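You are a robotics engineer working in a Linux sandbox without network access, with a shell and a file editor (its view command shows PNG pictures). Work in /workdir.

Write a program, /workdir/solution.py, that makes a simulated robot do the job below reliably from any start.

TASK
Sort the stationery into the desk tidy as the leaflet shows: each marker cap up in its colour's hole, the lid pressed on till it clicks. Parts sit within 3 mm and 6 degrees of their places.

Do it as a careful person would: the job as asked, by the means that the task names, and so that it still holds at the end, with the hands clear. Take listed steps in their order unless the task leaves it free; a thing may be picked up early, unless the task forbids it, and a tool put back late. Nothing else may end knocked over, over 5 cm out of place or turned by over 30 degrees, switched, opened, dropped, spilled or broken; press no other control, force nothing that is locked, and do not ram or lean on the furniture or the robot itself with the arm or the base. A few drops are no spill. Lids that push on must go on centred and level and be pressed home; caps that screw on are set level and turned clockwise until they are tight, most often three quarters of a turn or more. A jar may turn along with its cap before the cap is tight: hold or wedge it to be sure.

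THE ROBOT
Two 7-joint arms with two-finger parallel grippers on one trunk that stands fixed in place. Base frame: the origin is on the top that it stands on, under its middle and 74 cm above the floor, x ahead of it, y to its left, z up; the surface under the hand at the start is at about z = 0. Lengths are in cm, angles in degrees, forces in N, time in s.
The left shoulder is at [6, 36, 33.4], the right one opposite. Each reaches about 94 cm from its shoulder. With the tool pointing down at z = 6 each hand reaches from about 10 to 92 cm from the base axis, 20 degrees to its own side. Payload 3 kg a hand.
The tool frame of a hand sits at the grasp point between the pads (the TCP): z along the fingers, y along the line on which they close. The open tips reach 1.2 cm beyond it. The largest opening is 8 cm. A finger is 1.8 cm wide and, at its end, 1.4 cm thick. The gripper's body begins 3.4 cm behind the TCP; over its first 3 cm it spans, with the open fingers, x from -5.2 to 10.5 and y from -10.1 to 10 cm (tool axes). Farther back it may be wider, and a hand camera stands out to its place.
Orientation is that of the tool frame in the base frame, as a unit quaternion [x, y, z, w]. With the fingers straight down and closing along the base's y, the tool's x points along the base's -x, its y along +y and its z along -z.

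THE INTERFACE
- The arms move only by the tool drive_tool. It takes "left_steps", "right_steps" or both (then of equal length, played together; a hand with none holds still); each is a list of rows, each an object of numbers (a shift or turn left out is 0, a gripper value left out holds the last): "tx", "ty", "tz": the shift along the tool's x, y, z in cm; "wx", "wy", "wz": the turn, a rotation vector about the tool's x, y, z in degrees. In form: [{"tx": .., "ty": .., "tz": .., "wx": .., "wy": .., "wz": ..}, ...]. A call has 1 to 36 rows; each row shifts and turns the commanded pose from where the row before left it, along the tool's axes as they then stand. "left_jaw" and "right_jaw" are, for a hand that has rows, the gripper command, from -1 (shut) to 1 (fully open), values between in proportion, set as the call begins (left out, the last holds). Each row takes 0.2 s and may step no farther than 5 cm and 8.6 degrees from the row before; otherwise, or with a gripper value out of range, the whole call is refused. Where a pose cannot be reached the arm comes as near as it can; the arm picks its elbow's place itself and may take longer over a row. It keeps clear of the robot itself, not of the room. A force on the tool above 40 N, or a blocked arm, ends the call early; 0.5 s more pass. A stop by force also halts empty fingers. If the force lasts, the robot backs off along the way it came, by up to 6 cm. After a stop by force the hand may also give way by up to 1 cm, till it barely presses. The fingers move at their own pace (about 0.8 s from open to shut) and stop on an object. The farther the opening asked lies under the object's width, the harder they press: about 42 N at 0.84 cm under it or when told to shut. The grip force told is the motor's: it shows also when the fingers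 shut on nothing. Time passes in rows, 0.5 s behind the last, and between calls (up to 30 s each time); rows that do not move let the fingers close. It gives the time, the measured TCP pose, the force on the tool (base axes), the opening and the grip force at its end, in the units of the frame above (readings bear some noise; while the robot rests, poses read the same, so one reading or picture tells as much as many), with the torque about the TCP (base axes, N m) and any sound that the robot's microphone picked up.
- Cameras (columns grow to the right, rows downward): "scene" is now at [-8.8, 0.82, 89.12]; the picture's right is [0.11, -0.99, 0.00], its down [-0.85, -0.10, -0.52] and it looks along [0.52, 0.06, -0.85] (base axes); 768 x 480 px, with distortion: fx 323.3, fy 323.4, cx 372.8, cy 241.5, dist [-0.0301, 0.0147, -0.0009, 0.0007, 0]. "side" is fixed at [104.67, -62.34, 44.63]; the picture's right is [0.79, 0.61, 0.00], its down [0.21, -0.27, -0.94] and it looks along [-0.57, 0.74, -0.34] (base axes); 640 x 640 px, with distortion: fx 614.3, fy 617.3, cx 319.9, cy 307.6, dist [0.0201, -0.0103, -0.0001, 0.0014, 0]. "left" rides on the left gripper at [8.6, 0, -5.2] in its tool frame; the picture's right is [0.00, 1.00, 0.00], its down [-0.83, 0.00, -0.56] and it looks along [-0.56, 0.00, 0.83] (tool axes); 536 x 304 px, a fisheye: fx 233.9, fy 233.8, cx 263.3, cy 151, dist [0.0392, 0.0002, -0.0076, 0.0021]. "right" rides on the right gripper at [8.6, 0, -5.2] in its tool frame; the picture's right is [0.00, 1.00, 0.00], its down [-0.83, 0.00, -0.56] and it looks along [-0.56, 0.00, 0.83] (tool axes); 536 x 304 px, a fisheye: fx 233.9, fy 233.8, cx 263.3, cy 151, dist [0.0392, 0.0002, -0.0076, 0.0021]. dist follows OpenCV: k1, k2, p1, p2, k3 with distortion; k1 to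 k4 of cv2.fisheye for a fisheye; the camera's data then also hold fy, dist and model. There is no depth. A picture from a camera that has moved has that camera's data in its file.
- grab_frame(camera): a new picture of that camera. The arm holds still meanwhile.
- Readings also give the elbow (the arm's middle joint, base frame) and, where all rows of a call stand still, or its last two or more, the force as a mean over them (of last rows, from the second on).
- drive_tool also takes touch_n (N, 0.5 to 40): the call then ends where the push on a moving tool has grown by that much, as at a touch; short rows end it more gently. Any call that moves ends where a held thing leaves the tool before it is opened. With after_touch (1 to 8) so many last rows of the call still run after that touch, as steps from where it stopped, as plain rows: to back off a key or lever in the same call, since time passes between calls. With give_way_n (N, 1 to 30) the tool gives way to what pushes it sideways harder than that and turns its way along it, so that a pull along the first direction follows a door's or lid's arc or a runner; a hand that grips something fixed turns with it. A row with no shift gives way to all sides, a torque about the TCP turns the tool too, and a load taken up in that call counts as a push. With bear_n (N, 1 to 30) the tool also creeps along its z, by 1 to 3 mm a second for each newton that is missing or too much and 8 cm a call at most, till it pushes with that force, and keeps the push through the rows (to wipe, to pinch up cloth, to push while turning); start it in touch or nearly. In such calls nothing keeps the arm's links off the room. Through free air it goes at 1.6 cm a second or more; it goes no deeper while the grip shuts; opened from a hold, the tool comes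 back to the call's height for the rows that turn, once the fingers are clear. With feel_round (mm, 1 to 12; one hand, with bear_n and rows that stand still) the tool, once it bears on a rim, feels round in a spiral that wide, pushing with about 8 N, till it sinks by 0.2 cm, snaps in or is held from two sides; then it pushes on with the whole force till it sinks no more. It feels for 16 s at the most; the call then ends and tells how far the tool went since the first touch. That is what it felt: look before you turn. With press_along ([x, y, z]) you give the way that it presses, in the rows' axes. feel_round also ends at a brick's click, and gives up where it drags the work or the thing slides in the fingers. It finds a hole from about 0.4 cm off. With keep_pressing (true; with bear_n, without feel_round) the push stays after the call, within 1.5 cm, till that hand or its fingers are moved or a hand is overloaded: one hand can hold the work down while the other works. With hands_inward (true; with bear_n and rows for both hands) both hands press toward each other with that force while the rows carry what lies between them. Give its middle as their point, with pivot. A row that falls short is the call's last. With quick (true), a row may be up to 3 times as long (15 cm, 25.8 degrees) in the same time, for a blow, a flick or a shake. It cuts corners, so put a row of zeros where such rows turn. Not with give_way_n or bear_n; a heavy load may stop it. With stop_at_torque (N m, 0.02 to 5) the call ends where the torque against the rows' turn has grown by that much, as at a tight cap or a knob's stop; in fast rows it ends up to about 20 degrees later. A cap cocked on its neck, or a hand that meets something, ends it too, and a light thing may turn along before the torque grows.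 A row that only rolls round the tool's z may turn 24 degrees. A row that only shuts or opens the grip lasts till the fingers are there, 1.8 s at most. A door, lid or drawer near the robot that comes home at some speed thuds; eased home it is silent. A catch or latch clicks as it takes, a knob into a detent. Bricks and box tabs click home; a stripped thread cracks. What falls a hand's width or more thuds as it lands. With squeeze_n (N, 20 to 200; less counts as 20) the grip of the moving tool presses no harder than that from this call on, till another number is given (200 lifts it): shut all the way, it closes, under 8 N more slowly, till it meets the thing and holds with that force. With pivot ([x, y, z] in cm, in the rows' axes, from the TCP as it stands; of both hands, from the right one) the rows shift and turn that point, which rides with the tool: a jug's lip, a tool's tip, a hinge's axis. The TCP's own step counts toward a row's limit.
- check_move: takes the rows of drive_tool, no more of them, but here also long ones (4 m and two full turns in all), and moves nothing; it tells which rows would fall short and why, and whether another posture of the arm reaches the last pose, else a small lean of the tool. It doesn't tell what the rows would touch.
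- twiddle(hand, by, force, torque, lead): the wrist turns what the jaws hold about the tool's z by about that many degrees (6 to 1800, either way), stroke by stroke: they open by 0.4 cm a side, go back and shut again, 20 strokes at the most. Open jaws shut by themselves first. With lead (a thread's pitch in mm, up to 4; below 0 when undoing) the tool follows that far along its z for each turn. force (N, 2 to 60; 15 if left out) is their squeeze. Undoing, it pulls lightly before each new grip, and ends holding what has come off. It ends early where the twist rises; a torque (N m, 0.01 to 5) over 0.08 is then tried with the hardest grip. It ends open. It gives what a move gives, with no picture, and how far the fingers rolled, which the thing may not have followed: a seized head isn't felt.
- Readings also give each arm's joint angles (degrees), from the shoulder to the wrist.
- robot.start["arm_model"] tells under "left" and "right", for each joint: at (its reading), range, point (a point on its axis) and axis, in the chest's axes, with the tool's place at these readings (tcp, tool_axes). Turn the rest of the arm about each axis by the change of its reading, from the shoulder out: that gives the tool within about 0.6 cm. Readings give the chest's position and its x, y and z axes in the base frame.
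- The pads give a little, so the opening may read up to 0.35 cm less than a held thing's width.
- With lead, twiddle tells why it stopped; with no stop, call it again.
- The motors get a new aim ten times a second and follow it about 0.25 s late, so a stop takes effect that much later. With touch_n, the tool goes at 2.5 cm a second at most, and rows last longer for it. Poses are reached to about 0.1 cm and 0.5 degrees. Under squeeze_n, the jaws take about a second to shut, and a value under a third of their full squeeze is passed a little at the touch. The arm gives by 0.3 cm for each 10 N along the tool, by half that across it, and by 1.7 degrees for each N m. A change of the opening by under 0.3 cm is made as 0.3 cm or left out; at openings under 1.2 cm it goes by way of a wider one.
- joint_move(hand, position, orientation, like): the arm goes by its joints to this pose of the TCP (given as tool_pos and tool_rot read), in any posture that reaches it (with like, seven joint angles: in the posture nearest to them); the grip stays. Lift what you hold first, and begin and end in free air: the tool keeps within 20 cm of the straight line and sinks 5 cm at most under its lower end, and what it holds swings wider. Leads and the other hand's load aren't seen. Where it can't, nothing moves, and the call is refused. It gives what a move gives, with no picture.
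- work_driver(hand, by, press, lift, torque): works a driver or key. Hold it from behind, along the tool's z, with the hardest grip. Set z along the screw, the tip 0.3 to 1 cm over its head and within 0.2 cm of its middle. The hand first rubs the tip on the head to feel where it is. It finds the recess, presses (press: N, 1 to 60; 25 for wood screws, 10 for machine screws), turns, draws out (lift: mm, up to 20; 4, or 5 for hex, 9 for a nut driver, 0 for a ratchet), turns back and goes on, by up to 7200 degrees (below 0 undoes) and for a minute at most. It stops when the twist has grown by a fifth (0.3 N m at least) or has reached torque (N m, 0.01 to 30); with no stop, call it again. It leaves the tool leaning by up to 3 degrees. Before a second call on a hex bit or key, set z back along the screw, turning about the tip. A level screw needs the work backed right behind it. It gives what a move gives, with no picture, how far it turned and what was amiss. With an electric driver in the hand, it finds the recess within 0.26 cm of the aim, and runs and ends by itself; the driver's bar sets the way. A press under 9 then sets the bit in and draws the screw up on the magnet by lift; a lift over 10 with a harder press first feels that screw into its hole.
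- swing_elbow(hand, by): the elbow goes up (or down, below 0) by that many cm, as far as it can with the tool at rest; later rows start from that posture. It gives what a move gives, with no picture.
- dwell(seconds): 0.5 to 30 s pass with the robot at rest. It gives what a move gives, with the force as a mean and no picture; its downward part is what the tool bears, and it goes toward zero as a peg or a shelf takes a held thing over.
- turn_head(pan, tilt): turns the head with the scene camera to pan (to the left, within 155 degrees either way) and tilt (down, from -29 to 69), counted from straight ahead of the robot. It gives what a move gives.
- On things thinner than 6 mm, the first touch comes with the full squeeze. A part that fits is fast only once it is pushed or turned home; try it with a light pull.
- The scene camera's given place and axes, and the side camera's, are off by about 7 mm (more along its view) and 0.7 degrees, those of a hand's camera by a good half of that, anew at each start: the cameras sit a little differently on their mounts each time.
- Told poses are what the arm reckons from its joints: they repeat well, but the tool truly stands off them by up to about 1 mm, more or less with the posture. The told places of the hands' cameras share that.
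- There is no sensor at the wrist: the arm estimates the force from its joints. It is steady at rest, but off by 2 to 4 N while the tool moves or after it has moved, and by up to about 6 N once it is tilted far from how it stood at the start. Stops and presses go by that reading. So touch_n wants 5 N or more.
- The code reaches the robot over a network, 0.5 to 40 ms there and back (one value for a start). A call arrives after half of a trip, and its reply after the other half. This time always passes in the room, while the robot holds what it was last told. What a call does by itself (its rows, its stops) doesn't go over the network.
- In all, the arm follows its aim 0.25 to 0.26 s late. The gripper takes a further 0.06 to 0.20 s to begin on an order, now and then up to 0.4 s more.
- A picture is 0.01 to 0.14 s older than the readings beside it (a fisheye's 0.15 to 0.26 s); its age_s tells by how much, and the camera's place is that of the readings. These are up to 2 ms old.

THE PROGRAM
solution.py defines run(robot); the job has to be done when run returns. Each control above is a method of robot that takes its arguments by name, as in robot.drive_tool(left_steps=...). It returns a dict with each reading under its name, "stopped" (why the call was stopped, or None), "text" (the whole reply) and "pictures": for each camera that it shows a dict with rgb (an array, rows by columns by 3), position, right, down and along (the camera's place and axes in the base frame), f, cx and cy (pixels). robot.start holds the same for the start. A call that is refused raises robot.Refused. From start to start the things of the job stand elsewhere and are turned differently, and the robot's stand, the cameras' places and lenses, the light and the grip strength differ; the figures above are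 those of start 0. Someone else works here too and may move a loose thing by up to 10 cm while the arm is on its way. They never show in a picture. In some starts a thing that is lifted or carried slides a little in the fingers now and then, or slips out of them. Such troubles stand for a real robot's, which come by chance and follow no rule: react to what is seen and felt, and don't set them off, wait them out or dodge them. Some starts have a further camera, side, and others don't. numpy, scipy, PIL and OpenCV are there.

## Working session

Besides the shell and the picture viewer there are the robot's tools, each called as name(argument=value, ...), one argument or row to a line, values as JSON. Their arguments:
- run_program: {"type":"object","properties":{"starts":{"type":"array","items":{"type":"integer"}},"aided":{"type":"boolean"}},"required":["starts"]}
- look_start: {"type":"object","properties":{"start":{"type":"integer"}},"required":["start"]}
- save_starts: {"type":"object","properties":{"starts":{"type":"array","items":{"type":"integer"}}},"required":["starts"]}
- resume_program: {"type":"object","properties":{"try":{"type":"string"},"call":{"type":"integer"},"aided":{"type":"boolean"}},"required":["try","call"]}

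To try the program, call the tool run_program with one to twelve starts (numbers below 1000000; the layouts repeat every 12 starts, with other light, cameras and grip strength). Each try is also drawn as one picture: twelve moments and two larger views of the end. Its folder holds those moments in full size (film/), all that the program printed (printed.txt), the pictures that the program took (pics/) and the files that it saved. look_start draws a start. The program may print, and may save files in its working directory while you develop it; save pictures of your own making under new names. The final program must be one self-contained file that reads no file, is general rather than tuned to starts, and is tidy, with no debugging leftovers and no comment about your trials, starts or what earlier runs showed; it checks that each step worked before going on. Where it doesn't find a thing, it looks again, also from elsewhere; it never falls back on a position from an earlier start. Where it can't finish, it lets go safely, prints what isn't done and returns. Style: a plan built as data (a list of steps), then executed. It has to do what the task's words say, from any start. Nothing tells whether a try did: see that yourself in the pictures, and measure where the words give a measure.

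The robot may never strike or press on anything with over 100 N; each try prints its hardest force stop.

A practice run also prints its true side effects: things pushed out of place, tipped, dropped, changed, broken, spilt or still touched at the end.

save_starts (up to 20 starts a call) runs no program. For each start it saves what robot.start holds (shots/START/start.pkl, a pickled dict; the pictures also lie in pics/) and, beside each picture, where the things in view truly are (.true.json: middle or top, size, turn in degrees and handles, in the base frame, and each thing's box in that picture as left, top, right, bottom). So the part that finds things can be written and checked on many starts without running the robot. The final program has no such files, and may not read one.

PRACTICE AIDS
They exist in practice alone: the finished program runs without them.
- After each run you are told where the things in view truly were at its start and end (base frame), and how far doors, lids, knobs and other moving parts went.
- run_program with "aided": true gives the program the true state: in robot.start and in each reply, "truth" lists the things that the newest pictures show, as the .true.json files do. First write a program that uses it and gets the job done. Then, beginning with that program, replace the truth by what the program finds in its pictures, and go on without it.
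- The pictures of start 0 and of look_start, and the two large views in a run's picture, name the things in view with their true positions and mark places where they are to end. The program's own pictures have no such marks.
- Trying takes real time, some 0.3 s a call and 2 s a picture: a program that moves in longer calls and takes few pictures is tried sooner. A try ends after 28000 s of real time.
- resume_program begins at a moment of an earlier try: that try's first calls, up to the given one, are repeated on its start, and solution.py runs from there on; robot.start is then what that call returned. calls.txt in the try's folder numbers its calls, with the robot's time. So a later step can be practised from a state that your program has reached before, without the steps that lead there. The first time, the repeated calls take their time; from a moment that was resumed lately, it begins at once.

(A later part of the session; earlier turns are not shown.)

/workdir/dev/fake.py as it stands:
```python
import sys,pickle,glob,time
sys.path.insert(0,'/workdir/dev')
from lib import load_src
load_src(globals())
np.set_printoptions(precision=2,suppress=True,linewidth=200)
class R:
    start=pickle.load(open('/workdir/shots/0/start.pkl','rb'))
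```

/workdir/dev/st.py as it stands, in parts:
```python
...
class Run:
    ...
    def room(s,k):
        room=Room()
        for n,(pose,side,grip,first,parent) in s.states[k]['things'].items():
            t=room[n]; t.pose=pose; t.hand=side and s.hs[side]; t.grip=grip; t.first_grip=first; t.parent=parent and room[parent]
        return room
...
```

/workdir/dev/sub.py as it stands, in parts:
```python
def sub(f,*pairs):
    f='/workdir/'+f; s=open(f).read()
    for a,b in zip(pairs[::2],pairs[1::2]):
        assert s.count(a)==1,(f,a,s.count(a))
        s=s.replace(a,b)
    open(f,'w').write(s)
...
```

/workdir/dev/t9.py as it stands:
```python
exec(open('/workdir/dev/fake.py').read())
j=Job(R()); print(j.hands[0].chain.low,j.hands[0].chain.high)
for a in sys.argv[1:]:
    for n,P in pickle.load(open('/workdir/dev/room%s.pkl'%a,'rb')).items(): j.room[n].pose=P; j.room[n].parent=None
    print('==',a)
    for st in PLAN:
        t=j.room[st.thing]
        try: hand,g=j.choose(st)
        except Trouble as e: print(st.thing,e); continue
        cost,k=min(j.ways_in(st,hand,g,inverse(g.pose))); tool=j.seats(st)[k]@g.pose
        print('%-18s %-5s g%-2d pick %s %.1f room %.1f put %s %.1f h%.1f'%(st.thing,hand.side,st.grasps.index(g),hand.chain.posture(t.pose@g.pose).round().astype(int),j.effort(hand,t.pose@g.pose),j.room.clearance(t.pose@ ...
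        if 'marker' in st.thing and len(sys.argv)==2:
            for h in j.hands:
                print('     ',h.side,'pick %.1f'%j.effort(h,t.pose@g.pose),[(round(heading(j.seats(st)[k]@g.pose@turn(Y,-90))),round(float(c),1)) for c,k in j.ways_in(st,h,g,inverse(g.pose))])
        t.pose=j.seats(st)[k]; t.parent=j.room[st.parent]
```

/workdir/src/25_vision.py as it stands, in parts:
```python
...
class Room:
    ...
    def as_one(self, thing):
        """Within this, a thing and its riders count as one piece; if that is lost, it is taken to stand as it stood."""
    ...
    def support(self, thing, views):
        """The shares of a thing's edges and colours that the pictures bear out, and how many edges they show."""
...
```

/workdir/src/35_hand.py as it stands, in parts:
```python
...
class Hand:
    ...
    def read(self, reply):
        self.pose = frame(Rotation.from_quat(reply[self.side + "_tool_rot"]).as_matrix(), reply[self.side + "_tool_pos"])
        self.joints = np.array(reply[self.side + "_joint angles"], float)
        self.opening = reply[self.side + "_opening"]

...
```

```bash
cd /workdir && cat src/30_chain.py src/35_hand.py src/40_plan.py
```

```text
# ---------------------------------------------------------------- the arms


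class Chain:
    """The kinematics of one arm."""

    EASY = np.array([0.0, 15.0, 0.0, 105.0, 0.0, 70.0, -45.0])
    STIFFNESS = np.array([0.4, 0.3, 1.0, 0.1, 0.5, 0.3, 0.05])

    def __init__(self, model, chest):
        self.zero = np.array(model["at"], float)
        self.low, self.high = np.array(model["range"], float).T
        self.points = apply(chest, model["point"])
        self.axes = unit(model["axis"]) @ chest[:3, :3].T
        self.tool = chest @ frame(Rotation.from_matrix(np.transpose(model["tool_axes"])).as_matrix(), model["tcp"])
        self.postures = {}

    def links(self, joints):
        """How each link has moved from where it stood in the model."""
        T, moved = np.eye(4), []
        for point, axis, angle in zip(self.points, self.axes, np.radians(joints - self.zero)):
            R = cv2.Rodrigues(axis * angle)[0]
            T = T @ frame(R, point - R @ point)
            moved.append(T)
        return np.array(moved)

    def pose(self, joints):
        return self.links(joints)[-1] @ self.tool

    def margin(self, joints):
        return np.minimum(joints - self.low, self.high - joints).min()

    def solve(self, goal, joints, rounds=60):
        """Easy joint angles for a pose of the tool, found from the given ones; None if there are none."""
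        for count in range(rounds):
            links = self.links(joints)
            now = links[-1] @ self.tool
            miss = np.r_[(goal[:3, 3] - now[:3, 3]) / 30, cv2.Rodrigues(goal[:3, :3] @ now[:3, :3].T)[0].ravel()]
            axes = np.einsum("kij,kj->ki", links[:, :3, :3], self.axes)
            points = np.einsum("kij,kj->ki", links[:, :3, :3], self.points) + links[:, :3, 3]
            J = np.c_[np.cross(axes, now[:3, 3] - points) / 30, axes].T
            over = np.maximum(joints - self.high + 25, 0) + np.minimum(joints - self.low - 25, 0)
            pull = -np.radians(self.STIFFNESS * (joints - self.EASY) + 8 * over)
            softness = 1 / (self.STIFFNESS + 8 * (over != 0) + 0.5)
            back = softness[:, None] * J.T @ np.linalg.inv(J * softness @ J.T + 1e-4 * np.eye(6))
            drift = softness * pull - back @ J @ (softness * pull) if count < rounds - 6 else 0 * pull
            if np.abs(miss).max() < 2e-3 and np.abs(drift).max() < 0.01:
                return joints
            step = np.degrees(back @ miss + drift)
            joints = np.clip(joints + step / max(1, np.abs(step).max() / 20), self.low + 2, self.high - 2)
        return None

    def effort(self, joints):
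        """How awkward a posture is: far from the easy one, near a joint's end, or reaching across the trunk."""
        across = max(0, abs(joints[0]) - 42) / 2.5
        return (self.STIFFNESS * (joints - self.EASY) ** 2).sum() / 1000 + max(0, 15 - self.margin(joints)) / 3 + across

    def posture(self, goal):
        """The easiest joint angles for a pose of the tool; None if it is out of reach."""
        key = goal.round(1).tobytes()
        if key not in self.postures:
            found = [self.solve(goal, np.array([0, 15, 0, 105, roll, 70, spin], float))
                     for roll, spin in ((0, -45), (0, 60), (0, -150), (80, 0), (-80, -45))]
            self.postures[key] = min((joints for joints in found if joints is not None), key=self.effort, default=None)
        return self.postures[key]

    def limbs(self, joints):
        """Points along the middle of the forearm and the wrist."""
        links = self.links(joints)
        elbow, wrist, flange = (apply(links[k], self.points[k]) for k in (3, 5, 6))
        return np.vstack([np.linspace(elbow, wrist, 6), np.linspace(wrist, flange, 3)])
class Trouble(Exception):
    """Something went otherwise than meant; the step looks again and starts over."""


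class Hand:
    """One arm with its gripper and its camera."""

    SQUEEZE, TOUCH = 25, 6

    def __init__(self, robot, side):
        self.robot, self.side, self.sign = robot, side, 1 if side == "left" else -1
        chest = frame(np.transpose(robot.start["chest axes"]), robot.start["chest position"])
        self.chain = Chain(robot.start["arm_model"][side], chest)
        self.mount, self.load, self.grasp, self.clicked = np.eye(4), None, None, False
        self.fingers = Thing("fingers", FINGERS, self, np.eye(4))
        self.read(robot.start)
        self.lens = inverse(self.pose) @ View(robot.start["pictures"][side], self).told

    def read(self, reply):
        self.pose = frame(Rotation.from_quat(reply[self.side + "_tool_rot"]).as_matrix(), reply[self.side + "_tool_pos"])
        self.joints = np.array(reply[self.side + "_joint angles"], float)
        self.opening = reply[self.side + "_opening"]

    def call(self, control, **arguments):
        """Use one of the robot's controls. True if it ended at a touch that was asked for."""
        try:
            reply = control(**arguments)
        except self.robot.Refused as refusal:
            raise Trouble(refusal) from None
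        self.read(reply)
        heard = [line for line in reply["text"].splitlines() if line.startswith("heard")]
        self.clicked |= any("snap" in line or "click" in line for line in heard)
        if reply["stopped"] and "as much as was asked" not in reply["stopped"]:
            raise Trouble(reply["stopped"])
        return bool(reply["stopped"])

    def nudge(self, twist):
        self.mount = self.mount @ from_twist(twist)

    def picture(self, drift=shift()):
        return View(self.robot.grab_frame(camera=self.side)["pictures"][self.side], self, drift)

    def drive(self, poses, step=3.0, rest=1, opening=None, **options):
        """Go through poses in straight pieces. True if it ended at a touch that was asked for."""
        rows, at = [], self.pose
        for pose in poses:
            distance, angle = gap(at, pose)
            count = int(max(1, np.ceil(distance / step), np.ceil(angle / 8)))
            for ahead in [blend(at, pose, (k + 1) / count) for k in range(count)]:
                twist, at = to_twist(inverse(at) @ ahead), ahead
                rows.append(dict(zip(("tx", "ty", "tz", "wx", "wy", "wz"), [*twist[:3].tolist(), *np.degrees(twist[3:]).tolist()])))
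        rows += [{"tx": 0.0}] * rest
        if opening is not None:
            options[self.side + "_jaw"] = float(np.clip(opening / 4 - 1, -1, 1))
        return any(self.call(self.robot.drive_tool, **{self.side + "_steps": rows[first:first + 36]}, **options)
                   for first in range(0, len(rows), 36))

    def settle(self, pose):
        for _ in range(5):
            distance, angle = gap(self.pose, pose)
            if distance < 0.04 and angle < 0.3:
                return
            self.drive([pose if angle > 0.3 else frame(self.pose[:3, :3], pose[:3, 3])], step=1.5, rest=2)
        if distance > 0.3 or angle > 1.5:
            raise Trouble("the arm doesn't get to its pose")

    def feel(self, pose, step=0.25):
        """Go slowly toward a pose; True if something was touched on the way."""
        return self.drive([pose], step, rest=2, touch_n=self.TOUCH)

    def jaws(self, opening):
        self.drive([], rest=8 if opening == 0 else 6, opening=opening, squeeze_n=self.SQUEEZE)

    def holds(self):
        """Whether the fingers stand as far apart as the grasp is wide."""
        return abs(self.opening - self.grasp.width) < np.clip(self.grasp.width / 3, 0.12, 0.4)

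    def drop(self):
        """Note that the load is no longer held."""
        thing, self.load = self.load, None
        thing.pose, thing.hand = self.pose @ thing.grip, None

    def back_off(self, opening):
        self.jaws(opening)
        self.drive([self.pose @ shift(z=-2.5)], 0.8, rest=0)
        self.drive([self.pose @ shift(z=-4.5)], 2.0, rest=2)

    def repose(self, pose, joints):
        """Take another posture, high in free air."""
        orientation = Rotation.from_matrix(pose[:3, :3]).as_quat().tolist()
        self.call(self.robot.joint_move, hand=self.side, position=pose[:3, 3].tolist(), orientation=orientation, like=joints.tolist())

    def press(self):
        """Push along the fingers, harder and harder, till something clicks."""
        for force in (20, 30):
            if not self.clicked:
                self.drive([], rest=12, bear_n=force)
        if not self.clicked:
            self.drive([self.pose @ shift(z=1.3)], 0.05, touch_n=36)
        return self.clicked

    def aim(self, point, yaw, pitch, distance):
        """The pose of the tool that has a point in the middle of the picture."""
        camera = turn(Z, yaw) @ DOWN @ turn(Y, pitch) @ self.lens
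        return shift(*(np.asarray(point) - distance * camera[:3, 2] - camera[:3, 3])) @ camera @ inverse(self.lens)
# ---------------------------------------------------------------- the plan


@dataclass(frozen=True, eq=False)
class Grasp:
    pose: np.ndarray     # of the tool, in the thing's frame
    width: float = 0.0   # of the thing between the pads; with none, the shut fingertips are laid on it to slide it
    wide: float = 0.0    # the opening on the way in
    loose: float = 0.0   # the opening that lets go
    cost: float = 0.0


@dataclass(frozen=True, eq=False)
class Step:
    thing: str
    parent: str          # what it goes into
    place: np.ndarray    # its pose in the parent's frame
    grasps: list
    entries: list        # the ways in that are tried in turn, each a list of poses in the frame of its place
    depth: float         # how far it has to be raised to be clear of what stands round its place
    fall: float = 0.0    # from how high it may be let go where the hand can't follow it down
    snug: bool = True    # whether its place holds it where it belongs once it is down
    press: bool = False  # whether it is pressed till it clicks
    wary: bool = False   # whether it is looked at from three sides before it is taken
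    sights: tuple = (shift(z=-4),)  # from where, in the tool's frame, the hand sees the place past what it holds
    recheck: tuple = ()  # earlier things that are looked at again after this step


def from_above(places, yaws, *widths, cost=0.0):
    """Grasps with the tool pointing down; at a yaw of 0 it closes along the thing's y."""
    return [Grasp(shift(*place) @ turn(Z, yaw) @ DOWN, *widths, cost=cost + (place is not places[0])) for place in places for yaw in yaws]


def straight(*offsets):
    """Ways in that go straight down, each this far beside the middle of the place."""
    return [[shift(*offset)] for offset in offsets]


def corner_first(half_x, half_y, depth, corners, beside=0.0):
    """Ways in on which one corner dips in with room to spare and slides out to the walls; then the thing is levelled."""
    ways = []
    for a, b in corners:
        corner = shift(a * half_x, b * half_y)
        tilt = corner @ turn(Y, 20 * a / half_x) @ turn(X, -20 * b / half_y) @ inverse(corner)
        stops = (-0.3, depth + 0.5, tilt), (-0.3, depth - 0.4, tilt), (0.17, depth - 0.4, tilt), (0.17, depth - 0.4, shift()), (0.07, 0, shift())
        ways.append([shift(beside + a * out, b * out, z) @ pose for out, z, pose in stops])
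    return ways


def tail_first(*offsets):
    """Ways in for a marker that may hang askew: its tail goes in beside the middle, then the hole sets it upright."""
    return [[shift(*offset, 9.6), shift(*offset, 7.5), shift(z=6), shift()] for offset in offsets]


def either_side(y, z):
    return shift(0, y, z), shift(0, -y, z)


POT = ([grasp for y in (3.63, -3.63) for grasp in from_above([(0, y, 8.0)], (0, 180), 0.3, 2.6, 1.6)]
       + [grasp for x in (3.63, -3.63) for grasp in from_above([(x, 0, 8.0)], (90, 270), 0.3, 2.6, 1.6)]
       + from_above([(0, 0, 8.0)], (0, 90, 180, 270), 7.6, 8, 8, cost=4))
GRID = from_above([(0, 0, 3.95)], (0, 90, 180, 270), 0.93, 3, 2.5)
MARKER = ([Grasp(turn(Z, spin) @ frame(np.transpose([Z, X, Y]), (0, -0.4, 11.35)), 1.65, 3.2, 2.2) for spin in np.arange(0, 360, 22.5)]
          + from_above([(0, 0, 12.9)], range(0, 360, 45), 1.65, 2.4, 2.2, cost=4))
CASE = [grasp for y in (4.475, -4.475) for grasp in from_above([(0, y, 3.5)], (0, 180), 0.28, 2.4, 1.4)]
DIVIDER = from_above([(0, 0, 3.5)], (90, 270), 0.2, 1.9, 1.3)
MEMO = (from_above([(0, 0, 2.05), (0, 1.8, 2.05), (0, -1.8, 2.05)], (90, 270), 5.05, 6.4, 6)
        + from_above([(0, 0, 2.05)], (0, 180), 7.55, 8, 8, cost=3) + from_above([(0, 0, 2.9)], (0, 90, 180, 270)))
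CLIP = (from_above([(0, -2.5, 1.5)], (90, 270), 4.05, 5.4, 5) + from_above([(0, 0, 1.2)], (0, 180), 7.0, 8, 8, cost=3)
        + from_above([(0, 0.9, 1.75)], (0, 180)))
LID = from_above([(0, 0, 2.55)], (0, 180), 1.36, 3.2, 3)

MARKERS = ("green marker", "blue marker", "red marker", "black marker")
ROUND = straight((0, 0), (0, 0), (0, 0.2), (0, -0.2), (0.2, 0), (-0.2, 0), *(np.multiply(SIGNS, 0.2)))
INTO_HOLE = ROUND[:2] + tail_first((0, 0.35), (0, -0.35), (0.3, 0), (-0.3, 0), (0, 0.7), (0, -0.7))
INTO_SLOT = straight((0, 0)) + [way for count, beside in enumerate((0, 0.12, -0.12, 0, 0.25, -0.25))
                                for way in corner_first(1, 4.25, 4.2, [(0, (-1) ** count)], beside)]

PLAN = [
    Step("pot", "base", shift(-11.8, 0, 1.0), POT, corner_first(3.75, 3.75, 0.8, SIGNS), depth=0.8),
    Step("grid", "pot", shift(z=6.8), GRID, ROUND, depth=2.2, snug=False),
    *(Step(name, "grid", shift(*HOLES[name.split()[0]], -6.4), MARKER, INTO_HOLE, depth=13.6, sights=(shift(z=-10) @ turn(Y, -30),),
           recheck=MARKERS if name == MARKERS[-1] else ()) for name in MARKERS),
    Step("case", "base", shift(5.2, 0, 1.0), CASE, corner_first(10.2, 4.6, 0.8, SIGNS), depth=0.8, wary=True, sights=either_side(7, -4)),
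    Step("first divider", "case", shift(-3.76, 0, 0.4), DIVIDER, INTO_SLOT, depth=4.2, fall=2.8, wary=True),
    Step("second divider", "case", shift(3.76, 0, 0.4), DIVIDER, INTO_SLOT, depth=4.2, fall=2.8, wary=True),
    Step("first memo block", "case", shift(z=0.4), MEMO, ROUND, depth=4.2, fall=4.0, snug=False),
    Step("second memo block", "case", shift(z=2.1), MEMO, ROUND, depth=2.5, fall=4.0, snug=False),
    Step("pink clip", "case", shift(-6.9, 0, 0.4), CLIP, straight((0, -0.15), (0, 0)), depth=4.2, fall=4.8, snug=False),
    Step("green clip", "case", shift(6.9, 0, 0.4), CLIP, ROUND, depth=4.2, fall=4.8, snug=False),
    Step("lid", "case", shift(z=3.8), LID, ROUND, depth=0.8, press=True, sights=either_side(9, -4), recheck=MARKERS),
]

# Where each hand's camera looks at first: x, y from the middle of that hand's half, yaw, pitch, distance.
SURVEY = [(57, 15, 0, 30, 34), (57, 0, 0, 30, 34), (57, -13, 0, 24, 34), (52, -10, 60, 10, 26),
          (51, -6, -85, 28, 25), (36, -12, -170, 0, 30), (46, 6, -170, 0, 28)]
HALVES = {"left": 33.0, "right": -7.0}
```

```bash
cd /workdir && cat src/50_job.py
```

```text
# ---------------------------------------------------------------- carrying it out

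CLOSE = spread(0.1, 0.08, 0.15, 0.15)
HELD = np.r_[0.08, 0.02, 0.05, np.radians([0.7, 0.15, 0.15])]
SLID = np.r_[0.5, 0.02, 0.5, np.radians([0.7, 7, 0.3])]
BACK = shift(z=-7)


class Job:
    def __init__(self, robot):
        self.robot, self.room = robot, Room()
        self.hands = [Hand(robot, side) for side in HALVES]
        self.busy, self.shunned = self.hands[0], []

    # ------------------------------------------------------------ moving

    def park(self, hand):
        place = shift(57, 3 + 48 * hand.sign, 32) @ DOWN
        if gap(hand.pose, place)[0] > 1:
            self.travel(hand, place)

    def use(self, hand):
        """Make room for a hand: the other one goes aside."""
        for other in self.hands:
            if other is not hand:
                self.busy = other
                self.park(other)
        self.busy = hand

    def route(self, hand, goal):
        """The lowest way to a pose that is clear: straight up, over by the joints, straight down."""
        final = hand.chain.posture(goal)
        if final is None:
            raise Trouble("a pose is out of reach")
        load = (hand.load, hand.load.grip) if hand.load else ()
        hull = np.vstack([hand_body(8)[1], *([apply(hand.load.grip, hand.load.shape.hull)] if load else [])])
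        ways = []
        for height in np.arange(max(hand.pose[2, 3], goal[2, 3]), 48, 2.5):
            ends = [shift(z=height - pose[2, 3]) @ pose for pose in (hand.pose, goal)]
            first, last = hand.chain.solve(ends[0], hand.joints, 8), hand.chain.solve(ends[1], final)
            if first is None:
                first = hand.chain.solve(ends[0], hand.joints)
            if first is None or last is None:
                continue
            postures = np.linspace(first, last, 2 + int(np.abs(last - first).max() / 4))
            poses = [ends[0], *(hand.chain.pose(joints) for joints in postures[1:-1]), ends[1]]
            room = min(min(self.room.clearance(pose, hand.opening, *load), self.room.elbow_room(hand.chain.limbs(joints)) + 1,
                           apply(pose, hull)[:, 2].min() - 4.5) for pose, joints in zip(poses, postures))
            ways.append((room, poses, last))
            if room > 2:
                break
        if not ways:
            raise Trouble("there is no way to a pose")
        return max(ways, key=lambda way: way[0])[1:]

    def travel(self, hand, goal):
        poses, joints = self.route(hand, goal)
        hand.drive(poses[:1], 2.5, rest=0)
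        hand.drive(poses[1:-1:2] + poses[-1:], 3.0 if hand.load else 4.0)
        if np.abs(hand.joints - joints).max() > 30 or gap(hand.pose, poses[-1])[0] > 1:
            high = shift(z=max(0, (34 if hand.load else 26) - poses[-1][2, 3])) @ poses[-1]
            hand.drive([shift(z=high[2, 3] - hand.pose[2, 3]) @ hand.pose])
            hand.repose(high, joints)
        hand.drive([goal], 2.0, rest=2)

    # ------------------------------------------------------------ looking

    def look_from(self, hand, pose):
        self.use(hand)
        self.travel(hand, pose)
        return hand.picture()

    def sweep(self):
        """Pictures of the whole bench: those from straight above, and the others."""
        above, aslant = [], []
        for hand in self.hands:
            for x, y, yaw, pitch, distance in SURVEY:
                pose = hand.aim((x, HALVES[hand.side] + hand.sign * y, 0), hand.sign * yaw, pitch, distance)
                if hand.chain.posture(pose) is not None and not hand.load:
                    (aslant if yaw else above).append(self.look_from(hand, pose))
        return above, aslant

    def circle(self, point, distance=24, pitch=22):
        """Pictures of a place from three sides; the less the pitch, the more aslant."""
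        hand = min(self.hands, key=lambda hand: (hand.load is not None, abs(HALVES[hand.side] - point[1])))
        poses = [hand.aim(point, hand.sign * yaw, pitch, distance) for yaw in (0, -80, -160)]
        return [self.look_from(hand, pose) for pose in poses if self.effort(hand, pose) < 10]

    def behold(self, point, top):
        """Close pictures of a place in the tidy from three sides, trued on the tidy after it has been trued on them."""
        views, base = self.circle([*point[:2], top], 17, 22 if top < 8 else 0), self.room["base"]
        with self.room.as_one(base):
            self.room.refine(base, views, spread(0.2, 0.005, 0.05, 0.7))
        for view in views:
            self.room.align(view, self.room.tidy(), CLOSE, CLOSE)
        return views

    def relocate(self, thing, views, low, high, stands, doubt):
        """Search pictures for a thing, between two corners; what stands in it goes along."""
        with self.room.as_one(thing):
            found = bool(views) and self.room.search(thing, Chart(views, low, high), stands, doubt)
            if found and doubt is FREE:
                self.room.rest(thing, views)
        return found

    def find(self, thing, near=None, views=None):
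        """Look for a thing: round a place if there is one, else or then all over the bench."""
        stands = [shift(z=z) @ rest for rest in thing.shape.rests for z in (0, BOARD, 2.2)]
        if near is not None and self.relocate(thing, views or self.circle([*near[:2], 2]), near[:2] - 18, near[:2] + 18, stands, FREE):
            return
        if not self.relocate(thing, sum(self.sweep(), []), *BENCH, stands, FREE):
            raise Trouble(f"the {thing.name} isn't to be seen")

    def review(self, point):
        """Look round a place anew, for the tidy and the loose things there."""
        views = self.circle([*point[:2], 2])
        for thing in self.room.known():
            if not thing.hand and not thing.parent and thing.name not in ("holder", "leaflet"):
                edges, _, count = self.room.support(thing, views)
                if np.linalg.norm(thing.middle[:2] - point[:2]) < 20 and count > 30 and edges < SURE:
                    self.find(thing, thing.middle, views)

    # ------------------------------------------------------------ choosing

    def seats(self, step):
        """The poses in which a thing is in its place."""
        parent = self.room[step.parent].like(self.room["base"].pose)
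        return [parent @ step.place @ spin for spin in self.room[step.thing].shape.spins]

    def seat_like(self, step, pose):
        return min(self.seats(step), key=lambda seat: gap(seat, pose)[1])

    def error(self, step):
        """How far a thing is from its place, and by what angle."""
        thing = self.room[step.thing]
        seat = self.seat_like(step, thing.pose)
        angle = lean(inverse(seat) @ thing.pose) if thing.shape.turns > 4 else gap(seat, thing.pose)[1]
        return np.linalg.norm(thing.middle - apply(seat, thing.shape.middle)), angle

    def headroom(self, step, tool, grasp):
        """How far above a pose the hand has to stay to be clear, shut and opened, and how clear it is on its way down."""
        height, least, skip = step.depth + 1, 5.0, [self.room[step.thing]]
        for lower in np.linspace(height, 0, 1 + int(height / (0.1 if step.fall else 1.0))):
            room = min(self.room.clearance(shift(z=lower) @ tool, opening, skip=skip) for opening in (grasp.width, grasp.loose))
            if room < 0.13:
                break
            height, least = lower, min(least, room)
        return height, least

    def effort(self, hand, tool):
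        joints = hand.chain.posture(tool)
        if joints is None or hand.chain.margin(joints) < 4:
            return np.inf
        room = self.room.elbow_room(hand.chain.limbs(joints))
        return hand.chain.effort(joints) + 2 * max(0, 2 - room) + 20 * (room < 0)

    def ways_in(self, step, hand, grasp, grip):
        """What each way of setting a held thing in its place costs, and the seat that it ends in."""
        ways = []
        for count, seat in enumerate(self.seats(step)):
            tool = seat @ inverse(grip)
            cost = self.effort(hand, tool)
            if cost < np.inf:
                height, room = self.headroom(step, tool, grasp)
                if height <= step.fall:
                    ways.append((cost + height + (0 if height else 2 * max(0, 1 - room)), count))
        return ways

    def choose(self, step):
        """The hand and the grasp that suit a step best."""
        thing, choices = self.room[step.thing], []
        foot, nearly = apply(thing.pose, thing.shape.hull)[:, 2].min(), np.less(self.error(step), (1.3, 25)).all()
        for grasp in step.grasps:
            tool = thing.pose @ grasp.pose
            if tool[2, 2] > 0.3 or apply(tool, hand_body(grasp.wide)[1])[:, 2].min() < foot - 0.15 or not (grasp.width or nearly):
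                continue
            room = min(self.room.clearance(tool @ shift(z=-back), grasp.wide, skip=[thing]) for back in (0, 2, 4.5, 7))
            for hand in self.hands if room > 0 else ():
                cost = grasp.cost + self.effort(hand, tool) + 5 * max(0, 0.8 - room) + 4 * self.shunned.count((hand, grasp))
                if cost < min((choice[0] for choice in choices), default=np.inf):
                    choices += [(cost + more, hand, grasp) for more, _ in self.ways_in(step, hand, grasp, inverse(grasp.pose))]
        if not choices:
            raise Trouble(f"there is no way to take the {thing.name} to its place")
        return min(choices, key=lambda choice: choice[0])[1:]

    def vantage(self, hand, tool, sights):
        """Of the poses from which a hand may look, the easiest and clearest; a load held by its side goes out of the way."""
        def cost(sight):
            room = self.room.clearance(tool @ sight, hand.opening, hand.load, hand.load.grip)
            return self.effort(hand, tool @ sight) - room - sight[1, 3] * hand.load.grip[1, 3] / 4

        return tool @ min(sights, key=cost)

    # ------------------------------------------------------------ handling

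    def approach(self, step):
        """Bring a hand to where it sees the thing ahead of its fingers; gives the hand and the pose in which it takes it."""
        thing = self.room[step.thing]
        for _ in range(4):
            if thing.pose is None:
                self.find(thing)
            views = self.circle(thing.middle, 20) if step.wary else []
            hand, grasp = self.choose(step)
            self.use(hand)
            hand.grasp, middle, before = grasp, thing.middle, thing.pose
            hand.drive([], opening=grasp.wide)
            views.append(self.look_from(hand, before @ grasp.pose @ BACK))
            if grasp.width and not self.relocate(thing, views, middle[:2] - 13, middle[:2] + 13, [shift(*-before[:2, 3]) @ before], LEVEL):
                self.find(thing, middle)
                continue
            thing.pose = thing.like(before)
            if np.less(gap(before, thing.pose), (0.8, 6)).all():
                return hand, thing.pose @ grasp.pose
        raise Trouble(f"the {thing.name} isn't where it was seen")

    def pick(self, step, hand, tool):
        thing, grasp = self.room[step.thing], hand.grasp
        hand.drive([tool @ shift(z=-2.5)], 2.0)
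        hand.settle(tool @ shift(z=-2.5))
        grounded = apply(tool, [0, 0, 1.2])[2] < apply(thing.pose, thing.shape.hull)[:, 2].min() + 0.15
        if hand.feel(tool @ shift(z=0.3 * grounded), 0.3):
            hand.drive([hand.pose @ shift(z=-0.1)])
        short = apply(inverse(hand.pose), tool[:3, 3])[2]
        if short < 0.5:
            hand.jaws(0)
        if short >= 0.5 or not hand.holds():
            self.shunned.append((hand, grasp))
            hand.back_off(grasp.wide)
            raise Trouble(f"the fingers didn't get hold of the {thing.name}")
        way = (step.depth + 1.5) * thing.pose[:3, 2] if self.error(step)[0] < 1.5 else 5 * Z
        thing.grip = thing.first_grip = shift(z=short) @ inverse(grasp.pose)
        thing.origin = thing.pose
        thing.hand, thing.parent, hand.load = hand, None, thing
        hand.drive([shift(*1.2 * unit(way)) @ hand.pose], 0.4, rest=0)
        hand.drive([shift(*way) @ hand.pose], 1.5)

    def slide(self, step, hand, tool):
        """Set right a thing that lies a little off its place, with the shut fingertips on its top."""
        thing = self.room[step.thing]
        seat = self.seat_like(step, thing.pose)
        hand.settle(tool @ shift(z=-1))
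        if hand.feel(tool @ shift(z=0.5), 0.1):
            hand.drive([], rest=4, bear_n=7)
            hand.drive([seat @ inverse(thing.pose) @ hand.pose], 0.05, rest=2, bear_n=7)
            thing.pose = seat
        hand.back_off(0)

    def line_up(self, step, hand, drift, bumped):
        """See how the thing sits in the hand and where its place is; gives the drift of the arm from that place."""
        thing, parent, view, fits = hand.load, self.room[step.parent], hand.picture(drift), []
        for doubt, favour in ((HELD, 0.03 if bumped else 0.25), (SLID, 0)):
            thing.grip = thing.first_grip
            self.room.refine(thing, [view], doubt)
            edges = self.room.support(thing, [view])[0]
            fits.append((edges + favour, edges, thing.grip))
        _, edges, thing.grip = max(fits, key=lambda fit: fit[0])
        if edges < 0.4 and self.lay_loose(thing):
            thing.grip = thing.first_grip
            self.give_up(hand, "doesn't sit in the hand as it should")
        self.room.align(view, self.room.tidy(), CLOSE, CLOSE)
        edges, _, counts = np.transpose([self.room.support(part, [view]) for part in self.room.tidy()])
        if counts.sum() > 2 * ENOUGH and np.average(edges, weights=counts) < 0.55:
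            raise Trouble("the tidy isn't where it was")
        before = parent.pose
        if self.room.support(parent, [view])[2] > ENOUGH:
            self.room.fit({parent: spread(0.03, 0.005, 0.05, 0.2)}, [view], [parent], (3, 2))
        seen, parent.pose = parent.pose, before
        return view.drift @ seen @ inverse(before)

    def put(self, step):
        thing = self.room[step.thing]
        hand, hover = thing.hand, shift(z=max(step.depth, step.fall) + 1)
        ways = self.ways_in(step, hand, hand.grasp, thing.grip)
        if not ways:
            self.give_up(hand, "can't be set in as it was held")
        seat = self.seats(step)[min(ways)[1]]
        self.use(hand)
        for entry in step.entries:
            self.travel(hand, self.vantage(hand, hover @ seat @ inverse(thing.grip), step.sights))
            drift = shift()
            for _ in range(2):
                drift = self.line_up(step, hand, drift, entry is not step.entries[0])
                tools = [drift @ seat @ pose @ inverse(thing.grip) for pose in entry]
                hand.settle(hover @ tools[-1])
            height, hand.clicked = min(self.headroom(step, seat @ inverse(thing.grip), hand.grasp)[0], step.fall), False
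            if self.lower(step, hand, tools, height) and (not step.press or hand.press()):
                hand.drop()
                thing.pose = seat
                return hand.back_off(hand.grasp.loose)
            hand.drive([hover @ tools[-1]], 1.0, rest=2)
        if self.lay_loose(thing):
            self.give_up(hand, "doesn't go in")
        raise Trouble(f"the {thing.name} doesn't go in")

    def lower(self, step, hand, tools, height):
        """Lower a thing into its place, or to a height above it; False if it is held up."""
        *way, tool = tools
        if way:
            hand.drive(way[:1], 0.5, rest=2)
            if hand.feel(way[1], 0.2):
                return False
            hand.drive(way[2:], 0.15, rest=2)
        if height:
            touched = hand.feel(shift(z=height) @ tool, 0.3)
        else:
            touched = step.depth > 2 and hand.feel(shift(z=1) @ tool, 0.4)
            touched = touched or hand.feel(shift(z=-0.25) @ tool, 0.2)
        return not touched or hand.pose[2, 3] - tool[2, 3] < (height + 0.3 if height else min(0.7, step.depth / 2))

    def lay_loose(self, thing):
        """Whether a thing was taken from the bare board or bench, where it can be laid again."""
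        return apply(thing.origin, thing.shape.hull)[:, 2].min() < BOARD + 0.25

    def give_up(self, hand, why):
        """Put the load back, to take it anew."""
        name = hand.load.name
        self.put_back(hand)
        raise Trouble(f"the {name} {why}")

    def put_back(self, hand):
        """Set the load down where it was taken from."""
        thing = hand.load
        tool = thing.origin @ inverse(thing.grip)
        self.use(hand)
        self.travel(hand, shift(z=3) @ tool)
        self.set_down(hand, shift(z=-0.3) @ tool)

    def set_down(self, hand, tool):
        hand.feel(tool)
        hand.drop()
        hand.back_off(hand.grasp.loose)

    def seated(self, step, views, slack=0.3):
        """Whether the pictures show a thing in its place; one that has room there may lie off it by the slack."""
        thing = self.room[step.thing]
        thing.parent = None
        self.room.refine(thing, views, spread(0.2, 0.2, 1.5, 2))
        merit = self.room.rest(thing, views, self.seats(step)[0], [shift()], 0.15)
        distance, angle = self.error(step)
        if merit < SURE or distance > (0.4 if step.snug else slack) or angle > 4:
            return False
        if step.snug:
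            thing.pose = blend(self.seat_like(step, thing.pose), thing.pose, 0.5)
        thing.parent = self.room[step.parent]
        return True

    def inspect(self, step, slack):
        """Make sure that a thing is in its place; if it isn't, find where it is."""
        thing = self.room[step.thing]
        views = self.behold(thing.middle, apply(thing.pose, thing.shape.hull)[:, 2].max())
        if self.seated(step, views, slack):
            return True
        print(f"{step.thing}: not in its place")
        if self.room.merit(thing, views) < SURE + 0.1 and self.room.refine(thing, views, spread(0.5, 0.5, 5, 6)) < SURE + 0.1:
            self.find(thing, thing.middle, views)
        return False

    def recover(self, step):
        """After a trouble: get the hand clear and look round the place anew."""
        hand, thing = self.busy, self.room[step.thing]
        hand.drive([], rest=3)
        if hand.load and not hand.holds():
            hand.drop()
            hand.jaws(hand.grasp.loose)
            hand.drive([shift(z=6) @ hand.pose], 1.5)
            near, thing.pose = thing.middle, None
            self.find(thing, near)
        else:
            hand.drive([shift(z=4) @ hand.pose], 1.5)
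            if self.room["base"].pose is not None:
                self.review(self.room["base"].middle if thing.hand or thing.pose is None else thing.middle)

    def do(self, step):
        """Carry out one step; True if its thing is seen in its place after it."""
        thing, troubled = self.room[step.thing], False
        for attempt in range(8):
            try:
                if troubled:
                    self.recover(step)
                troubled = False
                if self.room["base"].pose is None:
                    self.room.survey(*self.sweep())
                if self.room["base"].pose is None:
                    raise Trouble("the base isn't to be seen")
                if not thing.hand:
                    if thing.pose is not None and self.error(step)[0] < 0.5 and self.inspect(step, min(0.3, 0.17 + 0.04 * attempt)):
                        return True
                    hand, tool = self.approach(step)
                    (self.pick if hand.grasp.width else self.slide)(step, hand, tool)
                if thing.hand:
                    self.put(step)
            except Trouble as trouble:
                print(f"{step.thing}: {trouble}")
                troubled = True
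        return False

    def recheck(self, names):
        """Look at things that were done before, and do over what has been upset."""
        steps, views = [step for step in PLAN if step.thing in names], []
        with contextlib.suppress(Trouble):
            views = self.behold(self.room["grid"].middle, 14) if steps else []
        return all([self.seated(step, views) or self.do(step) for step in steps])

    def finish(self):
        """Let go of what is still held, and take both hands away."""
        for hand in self.hands:
            with contextlib.suppress(Trouble):
                if hand.load:
                    self.put_back(hand)
            with contextlib.suppress(Trouble):
                if hand.load:
                    self.set_down(hand, shift(z=-hand.pose[2, 3]) @ hand.pose)
            with contextlib.suppress(Trouble):
                self.park(hand)

    def run(self):
        left = list(PLAN)
        try:
            while left and self.do(left[0]) and self.recheck(left[0].recheck):
                left.pop(0)
        finally:
            self.finish()
            print("Not done: " + ", ".join(step.thing for step in left) if left else "Everything is in its place.")


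def run(robot):
    Job(robot).run()
```

```bash
cd /workdir && cat dev/wrap.py dev/build.py dev/sm.py dev/lg.sh dev/sub.py dev/st.py; ls runs | tail -30
```

```text
# ======================================================================== practice log
import time as _time, pickle as _pickle, traceback as _tb
np.set_printoptions(precision=2, suppress=True, linewidth=220)
_log = open('log.txt', 'w'); _S = dict(truth={}, t=0, calls=0, pic=0, all={})
def L(*a): print('%4d %6.1f' % (_S['calls'], _S['t']), *a, file=_log, flush=True)
def _fmt(T): return 'None' if T is None else '%s y%.1f l%.1f' % (T[:3, 3].round(2), heading(T), lean(T))
_NAMES = {'bamboo base':'base','mesh pot':'pot','marker grid':'grid','frosted case':'case','frosted lid':'lid','slotted block':'holder','big pink clip':'pink clip','big green clip':'green clip','memo block':'block','divider':'divider'}
def _truth(thing):
    c = [t for t in _S['truth'] if (_NAMES.get(t['name'], t['name'].replace(' flipchart', '')) in (thing.name, thing.name.split()[-1]))]
    if not c or (thing.pose is None and not thing.hand): return ''
    P = thing.hand.pose @ thing.grip if thing.hand else thing.pose
    m = apply(P, thing.shape.middle - ([0, 0, .3] if 'clip' in thing.name else 0))
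    t = min(c, key=lambda t: np.linalg.norm(m - t['centre'])); per = 360 / thing.shape.turns if 'marker' not in thing.name else 360
    return 'TRUE d%s dy%.1f tilt%s' % ((m - t['centre']).round(2), (heading(P) - t['yaw'] + per / 2) % per - per / 2, t['tilt'])
class _Robot:
    def __init__(s, r): s.r = r; s.start = r.start; s.Refused = r.Refused
    def __getattr__(s, n):
        def f(**k):
            r = getattr(s.r, n)(**k); _S['calls'] += 1; _S['t'] = r.get('time', _S['t'])
            if n == 'grab_frame' and 'truth' in r: _S['truth'] = r['truth']
            if n == 'joint_move': L('   joint_move', k['hand'], np.array(k['like']))
            heard = [l for l in r['text'].split('\n') if l.startswith('heard')]
            if r.get('stopped') or heard:
                h = 'left' if 'left_steps' in k or k.get('hand') == 'left' else 'right'
                L('   stop', 'touch' if 'asked' in (r.get('stopped') or '') else (r.get('stopped') or '')[:160], heard, r.get(h + '_tool_pos'), r.get(h + '_wrist_force'), r.get(h + '_opening'), r.get(h + '_joint angles') if 'asked' not in (r.get('stopped') or 'asked') else '')
            return r
        return f
def _wrap(cls, name, after=None, before=None):
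    f = getattr(cls, name)
    def g(s, *a, **k):
        if before: before(s, *a, **k)
        r = f(s, *a, **k)
        if after: after(s, r, *a, **k)
        return r
    setattr(cls, name, g)
def _overlay(room, v, name, things=None):
    im = cv2.resize(np.clip(v.image * 1.15, 0, 255).astype(np.uint8)[..., ::-1], None, fx=1.5, fy=1.5, interpolation=cv2.INTER_CUBIC)
    for s in room.sights([v], things or room.known(), 3):
        for p, m, t in zip(s.pixel, *s.misses()):
            q = np.rint((p + .5) * 1.5 - .5).astype(int); im[q[1]:q[1] + 2, q[0]:q[0] + 2] = (0, 255, 0) if t > .3 and abs(m) < 1.2 else (0, 255, 255) if t > .3 else (0, 0, 255)
    cv2.imwrite('o%03d_%s.jpg' % (_S['calls'], name.replace(' ', '')), im)
_states = []
def _pic(s, r, *a):
    _S['view'] = r; room = _S['job'].room
    _states.append(dict(call=_S['calls'], side=s.side, opening=s.opening, mount=s.mount, tool=s.pose, truth=_S['truth'], step=_S.get('step'),
        things={n: (t.pose, t.hand and t.hand.side, t.grip, t.first_grip, t.parent and t.parent.name) for n, t in room.things.items()}))
_wrap(Hand, 'picture', _pic)
_wrap(Hand, 'jaws', lambda s, r, o: L('   jaws', o, s.opening, s.pose[:3, 3]))
def _tr(s, r, t, *a): _S['trials'] = [(round(float(x[0]), 2), round(float(x[1]), 2)) for x in r]
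_wrap(Room, 'trials', _tr)
_wrap(Room, 'search', lambda s, r, t, *a, **k: L('  search', t.name, r, _fmt(t.pose), _S['trials'], _truth(t)))
_D = [1, 1, 1, 57, 57, 57]
_wrap(Room, 'survey', lambda s, r, a, b: ([L('mount', v.hand.side, to_twist(v.hand.mount) * _D) for v in (a[0], a[-1])], [L('  found', t.name, _fmt(t.pose), '' if t.pose is None else round(s.merit(t, a + b), 2), _truth(t)) for t in s.things.values()]))
_wrap(Job, 'choose', lambda s, r, st, *a: L(' choose', st.thing, r[0].side, st.grasps.index(r[1]), r[0].chain.posture(s.room[st.thing].pose @ r[1].pose).round()))
_wrap(Job, 'route', lambda s, r, h, g: _S.update(route=r))
_wrap(Job, 'travel', lambda s, r, h, g: L('   travel', h.side, g[:3, 3], 'via %.0f' % _S['route'][0][-1][2, 3], h.joints.round().astype(int), 'dev %d' % np.abs(h.joints - h.chain.posture(g)).max(), 'elbow %.1f' % s.room.elbow_room(h.chain.limbs(h.joints))))
_wrap(Job, 'approach', lambda s, r, st, *a: (L(' approach', _fmt(s.room[st.thing].pose), to_twist(_S['view'].offset) * _D, _truth(s.room[st.thing])), _overlay(s.room, _S['view'], 'pre' + st.thing)))
def _lu(s, dr, st, hand, *a):
    t = hand.load; p = s.room[st.parent]; r = _S['view']; at = shift(*t.pose[:3, 3]) if 0 else shift(*p.middle); _states[-1].update(drift=dr, fitted=t.grip)
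    L('  line_up grip', to_twist(t.grip @ hand.grasp.pose) * _D, np.round(s.room.support(t, [r]), 2), _truth(t), '| parent', np.round(s.room.support(p, [r]), 2), _truth(p), 'drift', to_twist(inverse(at) @ dr @ at) * _D); _overlay(s.room, r, 'hover' + st.thing)
_wrap(Job, 'line_up', _lu)
_wrap(Job, 'lower', lambda s, r, st, h, tool, height: L('  lower', r, 'entry', len(tool), 'height %.2f' % height, h.pose[:3, 3] - tool[-1][:3, 3]))
_wrap(Job, 'error', lambda s, r, st: _S.update(err=r))
def _ins(s, r, st, views, *a):
    t = s.room[st.thing]; L(' seated', st.thing, r, len(views), np.round(_S['err'], 2), to_twist(inverse(min(s.seats(st), key=lambda p: gap(p, t.pose)[1])) @ t.pose) * _D, np.round(s.room.support(t, views), 2), _truth(t))
    if views: _overlay(s.room, views[-1], 'done' + st.thing)
_wrap(Job, 'seated', _ins)
_wrap(Job, 'do', before=lambda s, st: (L('=====', st.thing), _S.update(step=st.thing)))
_print = print; _LIMIT = 8
def print(*a, **k):
    _print(*a, **k)
    if 'file' not in k:
        L('PRINT', *a); _S['prints'] = _S.get('prints', 0) + 1
        if _S['prints'] == _LIMIT: raise RuntimeError('enough')
def run(robot):
    t0 = _time.process_time()
    try: _S['job'] = Job(_Robot(robot)); _S['job'].run()
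    except Exception: L(_tb.format_exc()); _print(_tb.format_exc()[-700:])
    _pickle.dump(_states, open('states.pkl', 'wb'))
    L('cpu', _time.process_time() - t0)
import glob,sys
parts=[open(f).read().strip('\n') for f in sorted(glob.glob('/workdir/src/*.py'))]
s=parts[0]+'\n\n'+'\n\n\n'.join(parts[1:])+'\n'
if 'dev' in sys.argv: s+=open('/workdir/dev/wrap.py').read()
for a in sys.argv[1:]:
    if a.endswith('.py'): s+=open(a).read()
compile(s,'solution.py','exec'); open('/workdir/solution.py','w').write(s); print(len(s.split('\n')),'lines')
import sys,re,glob
for pat in sys.argv[1:]:
  for f in sorted(glob.glob('/workdir/runs/%s*/log.txt'%pat)):
    out=[]
    for l in open(f):
        w=l.split()
        if len(w)<3: continue
        if w[2]=='=====': out.append('| '+''.join(x[:3] for x in w[3:5]))
        elif w[2]=='lower':
            z=float(re.findall(r'(-?[\d.]+)\s*\]',l)[-1]); out.append(('ok' if w[3]=='True' else 'X')+('c' if w[5]!='1' else '')+('%.1f'%z if w[3]!='True' else ''))
        elif w[2]=='seated' and 'False' in l: m=re.search(r'False (\d) \[\s*([\d.]+)',l); out.append('S%s:%s'%m.groups())
        elif w[2]=='PRINT' and 'not in its' not in l and 'Everything' not in l: out.append('!%s(%s)'%(w[0],l.split(': ',1)[-1][:45].strip()))
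        elif w[2]=='search' and 'False' in l: out.append('lost')
        elif 'Traceback' in l: out.append('CRASH')
    s=' '.join(out); s=re.sub(r'\| \w+ ok (?=\|)','. ',s+' |')
    print(f.split('/')[-2],s)
# usage: lg.sh run from-pattern count [extra grep -v]
sed -n "/$2/,\$p" /workdir/runs/$1/log.txt | grep -v -E "${4:-travel}" | head -$3 | sed 's/  */ /g; s/\[ /[/g; s/ \]/]/g; s/-0\. /0 /g; s/0\. /0 /g' | cut -c1-${5:-250}
def sub(f,*pairs):
    f='/workdir/'+f; s=open(f).read()
    for a,b in zip(pairs[::2],pairs[1::2]):
        assert s.count(a)==1,(f,a,s.count(a))
        s=s.replace(a,b)
    open(f,'w').write(s)
def between(f,a,b,new):
    f='/workdir/'+f; s=open(f).read(); i=s.index(a); j=s.index(b,i) if b else len(s)
    open(f,'w').write(s[:i]+new+s[j:])
exec(open('/workdir/dev/off.py').read())
class Run:
    def __init__(s,run):
        s.run='/workdir/runs/'+run; s.states=pickle.load(open(s.run+'/states.pkl','rb'))
        s.files=[f for f in sorted(glob.glob(s.run+'/pics/*.png')) if '/000_' not in f]
        assert len(s.files)==len(s.states),(len(s.files),len(s.states))
        s.hs=hands()
    def view(s,k,mount=None):
        st=s.states[k]; h=s.hs[st['side']]; h.mount=st['mount'] if mount is None else mount
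        v=mkview(s.files[k],s.hs,st['opening']); v.tool=st['tool']; h.pose=st['tool']; return v
    def room(s,k):
        room=Room()
        for n,(pose,side,grip,first,parent) in s.states[k]['things'].items():
            t=room[n]; t.pose=pose; t.hand=side and s.hs[side]; t.grip=grip; t.first_grip=first; t.parent=parent and room[parent]
        return room
    def at(s,call): return min(range(len(s.states)),key=lambda k:abs(s.states[k]['call']-call))
    def survey(s):
        n=sum(st['things']['base'][0] is None for st in s.states); mounts={st['side']:st['mount'] for st in s.states[n:]}
        return [s.view(k,mounts.get(s.states[k]['side'])) for k in range(n)], s.room(n)
def crop(room,v,t,at=None,half=50,S=5,things=None):
    c=v.project(apply(t.seen_from(v),[t.shape.middle if at is None else at]))[0].astype(int); B=half+200
    im=cv2.copyMakeBorder(v.rgb[...,::-1],B,B,B,B,0)[c[1]+200:c[1]+200+2*half,c[0]+200:c[0]+200+2*half]
    im=cv2.resize(im,None,fx=S,fy=S,interpolation=cv2.INTER_CUBIC); im=np.clip(im*1.4,0,255).astype(np.uint8)
    for s in room.sights([v],things or [t],3):
        for p,m,tt in zip(s.pixel,*s.misses()):
            q=np.rint((p-c+half+.5)*S-.5).astype(int); cv2.circle(im,tuple(q.tolist()),2,(0,255,0) if tt>.3 and abs(m)<1 else (0,255,255) if tt>.3 else (255,0,255),-1)
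    return im
def tile(ims,cols,out='/tmp/m.jpg'):
    while len(ims)%cols: ims.append(np.zeros_like(ims[0]))
    cv2.imwrite(out,np.vstack([np.hstack(ims[i:i+cols]) for i in range(0,len(ims),cols)]))
009_start125
009_start126
009_start127
009_start128
009_start129
009_start130
009_start131
010_start132
010_start135
011_start132
011_start135
012_start133
012_start134
013_start133
013_start134
014_start135
014_start136
015_start137
015_start138
015_start139
015_start140
015_start141
015_start147
016_start147
017_start137
017_start138
017_start139
017_start140
017_start141
017_start147
```

```bash
cd /workdir && python3 - <<'E'
exec(open('dev/sub.py').read())
sub('src/50_job.py','''                edges, _, count = self.room.support(thing, views)
                if np.linalg''','''                with self.room.as_one(thing):
                    edges, _, count = self.room.support(thing, views)
                if np.linalg''')
E
python3 dev/build.py dev && time python3 dev/t9.py 123 127 2>&1 | tail -32 | cut -c1-160
```

```text
1625 lines
[-164.  -99. -164.    6. -164.  -33. -209.] [164.  99. 164. 174. 164. 179. 119.]
== 123
pot                right g4  pick [ 20   3   8 161  -2  15 -77] 2.3 room 5.0 put [ 29  25  10 123  -8  32 -45] 1.0 h0.0
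grid               right g3  pick [ 18  28   6 129  -6  23 -51] 0.9 room 3.4 put [ 31  18  10 129  -6  33  46] 1.4 h0.0
green marker       left  g0  pick [ 26  39   4 113  -5  28  26] 2.4 room 0.8 put [  9  59  16  79  42 114  38] 3.7 h0.0
blue marker        left  g0  pick [ 23  36   3 118  -4  25  33] 1.3 room 2.5 put [  4  29  15 138 105  79  11] 7.7 h0.0
red marker         right g0  pick [ 25  38   4 115  -5  27  26] 1.2 room 2.5 put [  2  48  17 101  57  97  33] 4.5 h0.0
black marker       right g0  pick [  24   53    7   86   -8   42 -142] 1.5 room 3.4 put [  4  29  15 138 106  79  11] 7.7 h0.0
case               left  g0  pick [ -4  16  -2 154   4  10  -9] 1.4 room 1.7 put [ 16  22   5 138  -7  19 -62] 1.1 h0.0
first divider      right g1  pick [ 11  17   1 149  -1  13  14] 1.4 room 0.8 put [  39   39   12  106  -13   36 -121] 3.9 h2.3
second divider     right g1  pick [ 15  18   2 147  -3  14  20] 1.4 room 1.3 put [  45   48   11   90  -12   44 -118] 3.0 h0.0
first memo block   left  g1  pick [  7  36   1 116  -1  27  22] 0.9 room 2.2 put [ 20  20   4 146  -6  14  29] 4.8 h3.2
second memo block  left  g1  pick [ 14  37   3 114  -3  29  10] 0.9 room 1.4 put [ 19  17   5 146  -5  16  29] 3.0 h1.5
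pink clip          left  g3  pick [40 73  4 48 -4 60 22] 2.2 room 5.0 put [ 25  25   6 139 -10  16 -50] 9.6 h4.4
green clip         left  g1  pick [ -2  38   0 115   0  27 -65] 0.7 room 5.0 put [ 13  21   2 146  -4  13  18] 7.5 h4.1
lid                left  g0  pick [-14  20  -4 149   7  11 -25] 1.4 room 5.0 put [ 18  13   6 147  -5  20 -62] 1.1 h0.0
== 127
pot                left  g5  pick [ 37  29  10 118  -9  34 -29] 1.2 room 4.5 put [  8  12   4 145  -2  23 -89] 1.0 h0.0
grid               left  g1  pick [ 36  43   8 100  -9  38 -52] 1.1 room 4.9 put [  9   3   3 152   0  25   0] 1.0 h0.0
green marker       left  g0  pick [ 22  36   3 119  -4  25  22] 1.2 room 0.8 put [ 40  33   3 128 -62 101 -16] 4.0 h0.0
blue marker        left  g0  pick [ 19  34   2 123  -3  23  28] 1.2 room 2.8 put [ 23  58   0  77 -17 134 -12] 3.2 h0.0
red marker         left  g0  pick [ 32  44   4 102  -6  34  46] 1.5 room 2.6 put [-21  33   3 128  60  99  17] 4.2 h0.0
black marker       left  g0  pick [  22   51    7   90   -8   40 -152] 1.5 room 3.4 put [-10  51   5  90  31 122  22] 3.8 h0.0
case               left  g0  pick [-10  17  -4 152   6  11 -17] 1.4 room 1.7 put [ 23  24   8 136  -9  21 -64] 1.2 h0.0
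first divider      right g1  pick [ 16  19   2 147  -3  14  21] 1.4 room 1.1 put [  40   38   12  108  -13   35 -107] 3.9 h2.3
second divider     right g1  pick [ 21  21   2 142 -16  20  38] 1.6 room 0.9 put [  36   30   12  123  -13   28 -109] 1.6 h0.0
first memo block   left  g1  pick [  1  41   0 106  -1  32 -80] 0.7 room 4.4 put [ 27  21   5 144  -7  15  27] 4.9 h3.2
second memo block  left  g1  pick [  8  41   3 107  -4  32 -79] 0.7 room 5.0 put [ 26  18   7 144  -7  17  26] 3.1 h1.5
pink clip          right g3  pick [ 20  43   3 105  -4  32  46] 1.3 room 5.0 put [ 44  45  10 100 -12  37 -17] 10.6 h4.4
green clip         left  g1  pick [ -6  38   0 114   1  28 -71] 0.7 room 5.0 put [  30   23   10  142  -15   16 -139] 8.1 h4.1
lid                left  g0  pick [-19  21  -5 146   8  13 -32] 1.4 room 4.9 put [ 24  15   9 145  -7  21 -64] 1.2 h0.0
real	0m50.443s
user	0m50.411s
sys	0m0.169s
```

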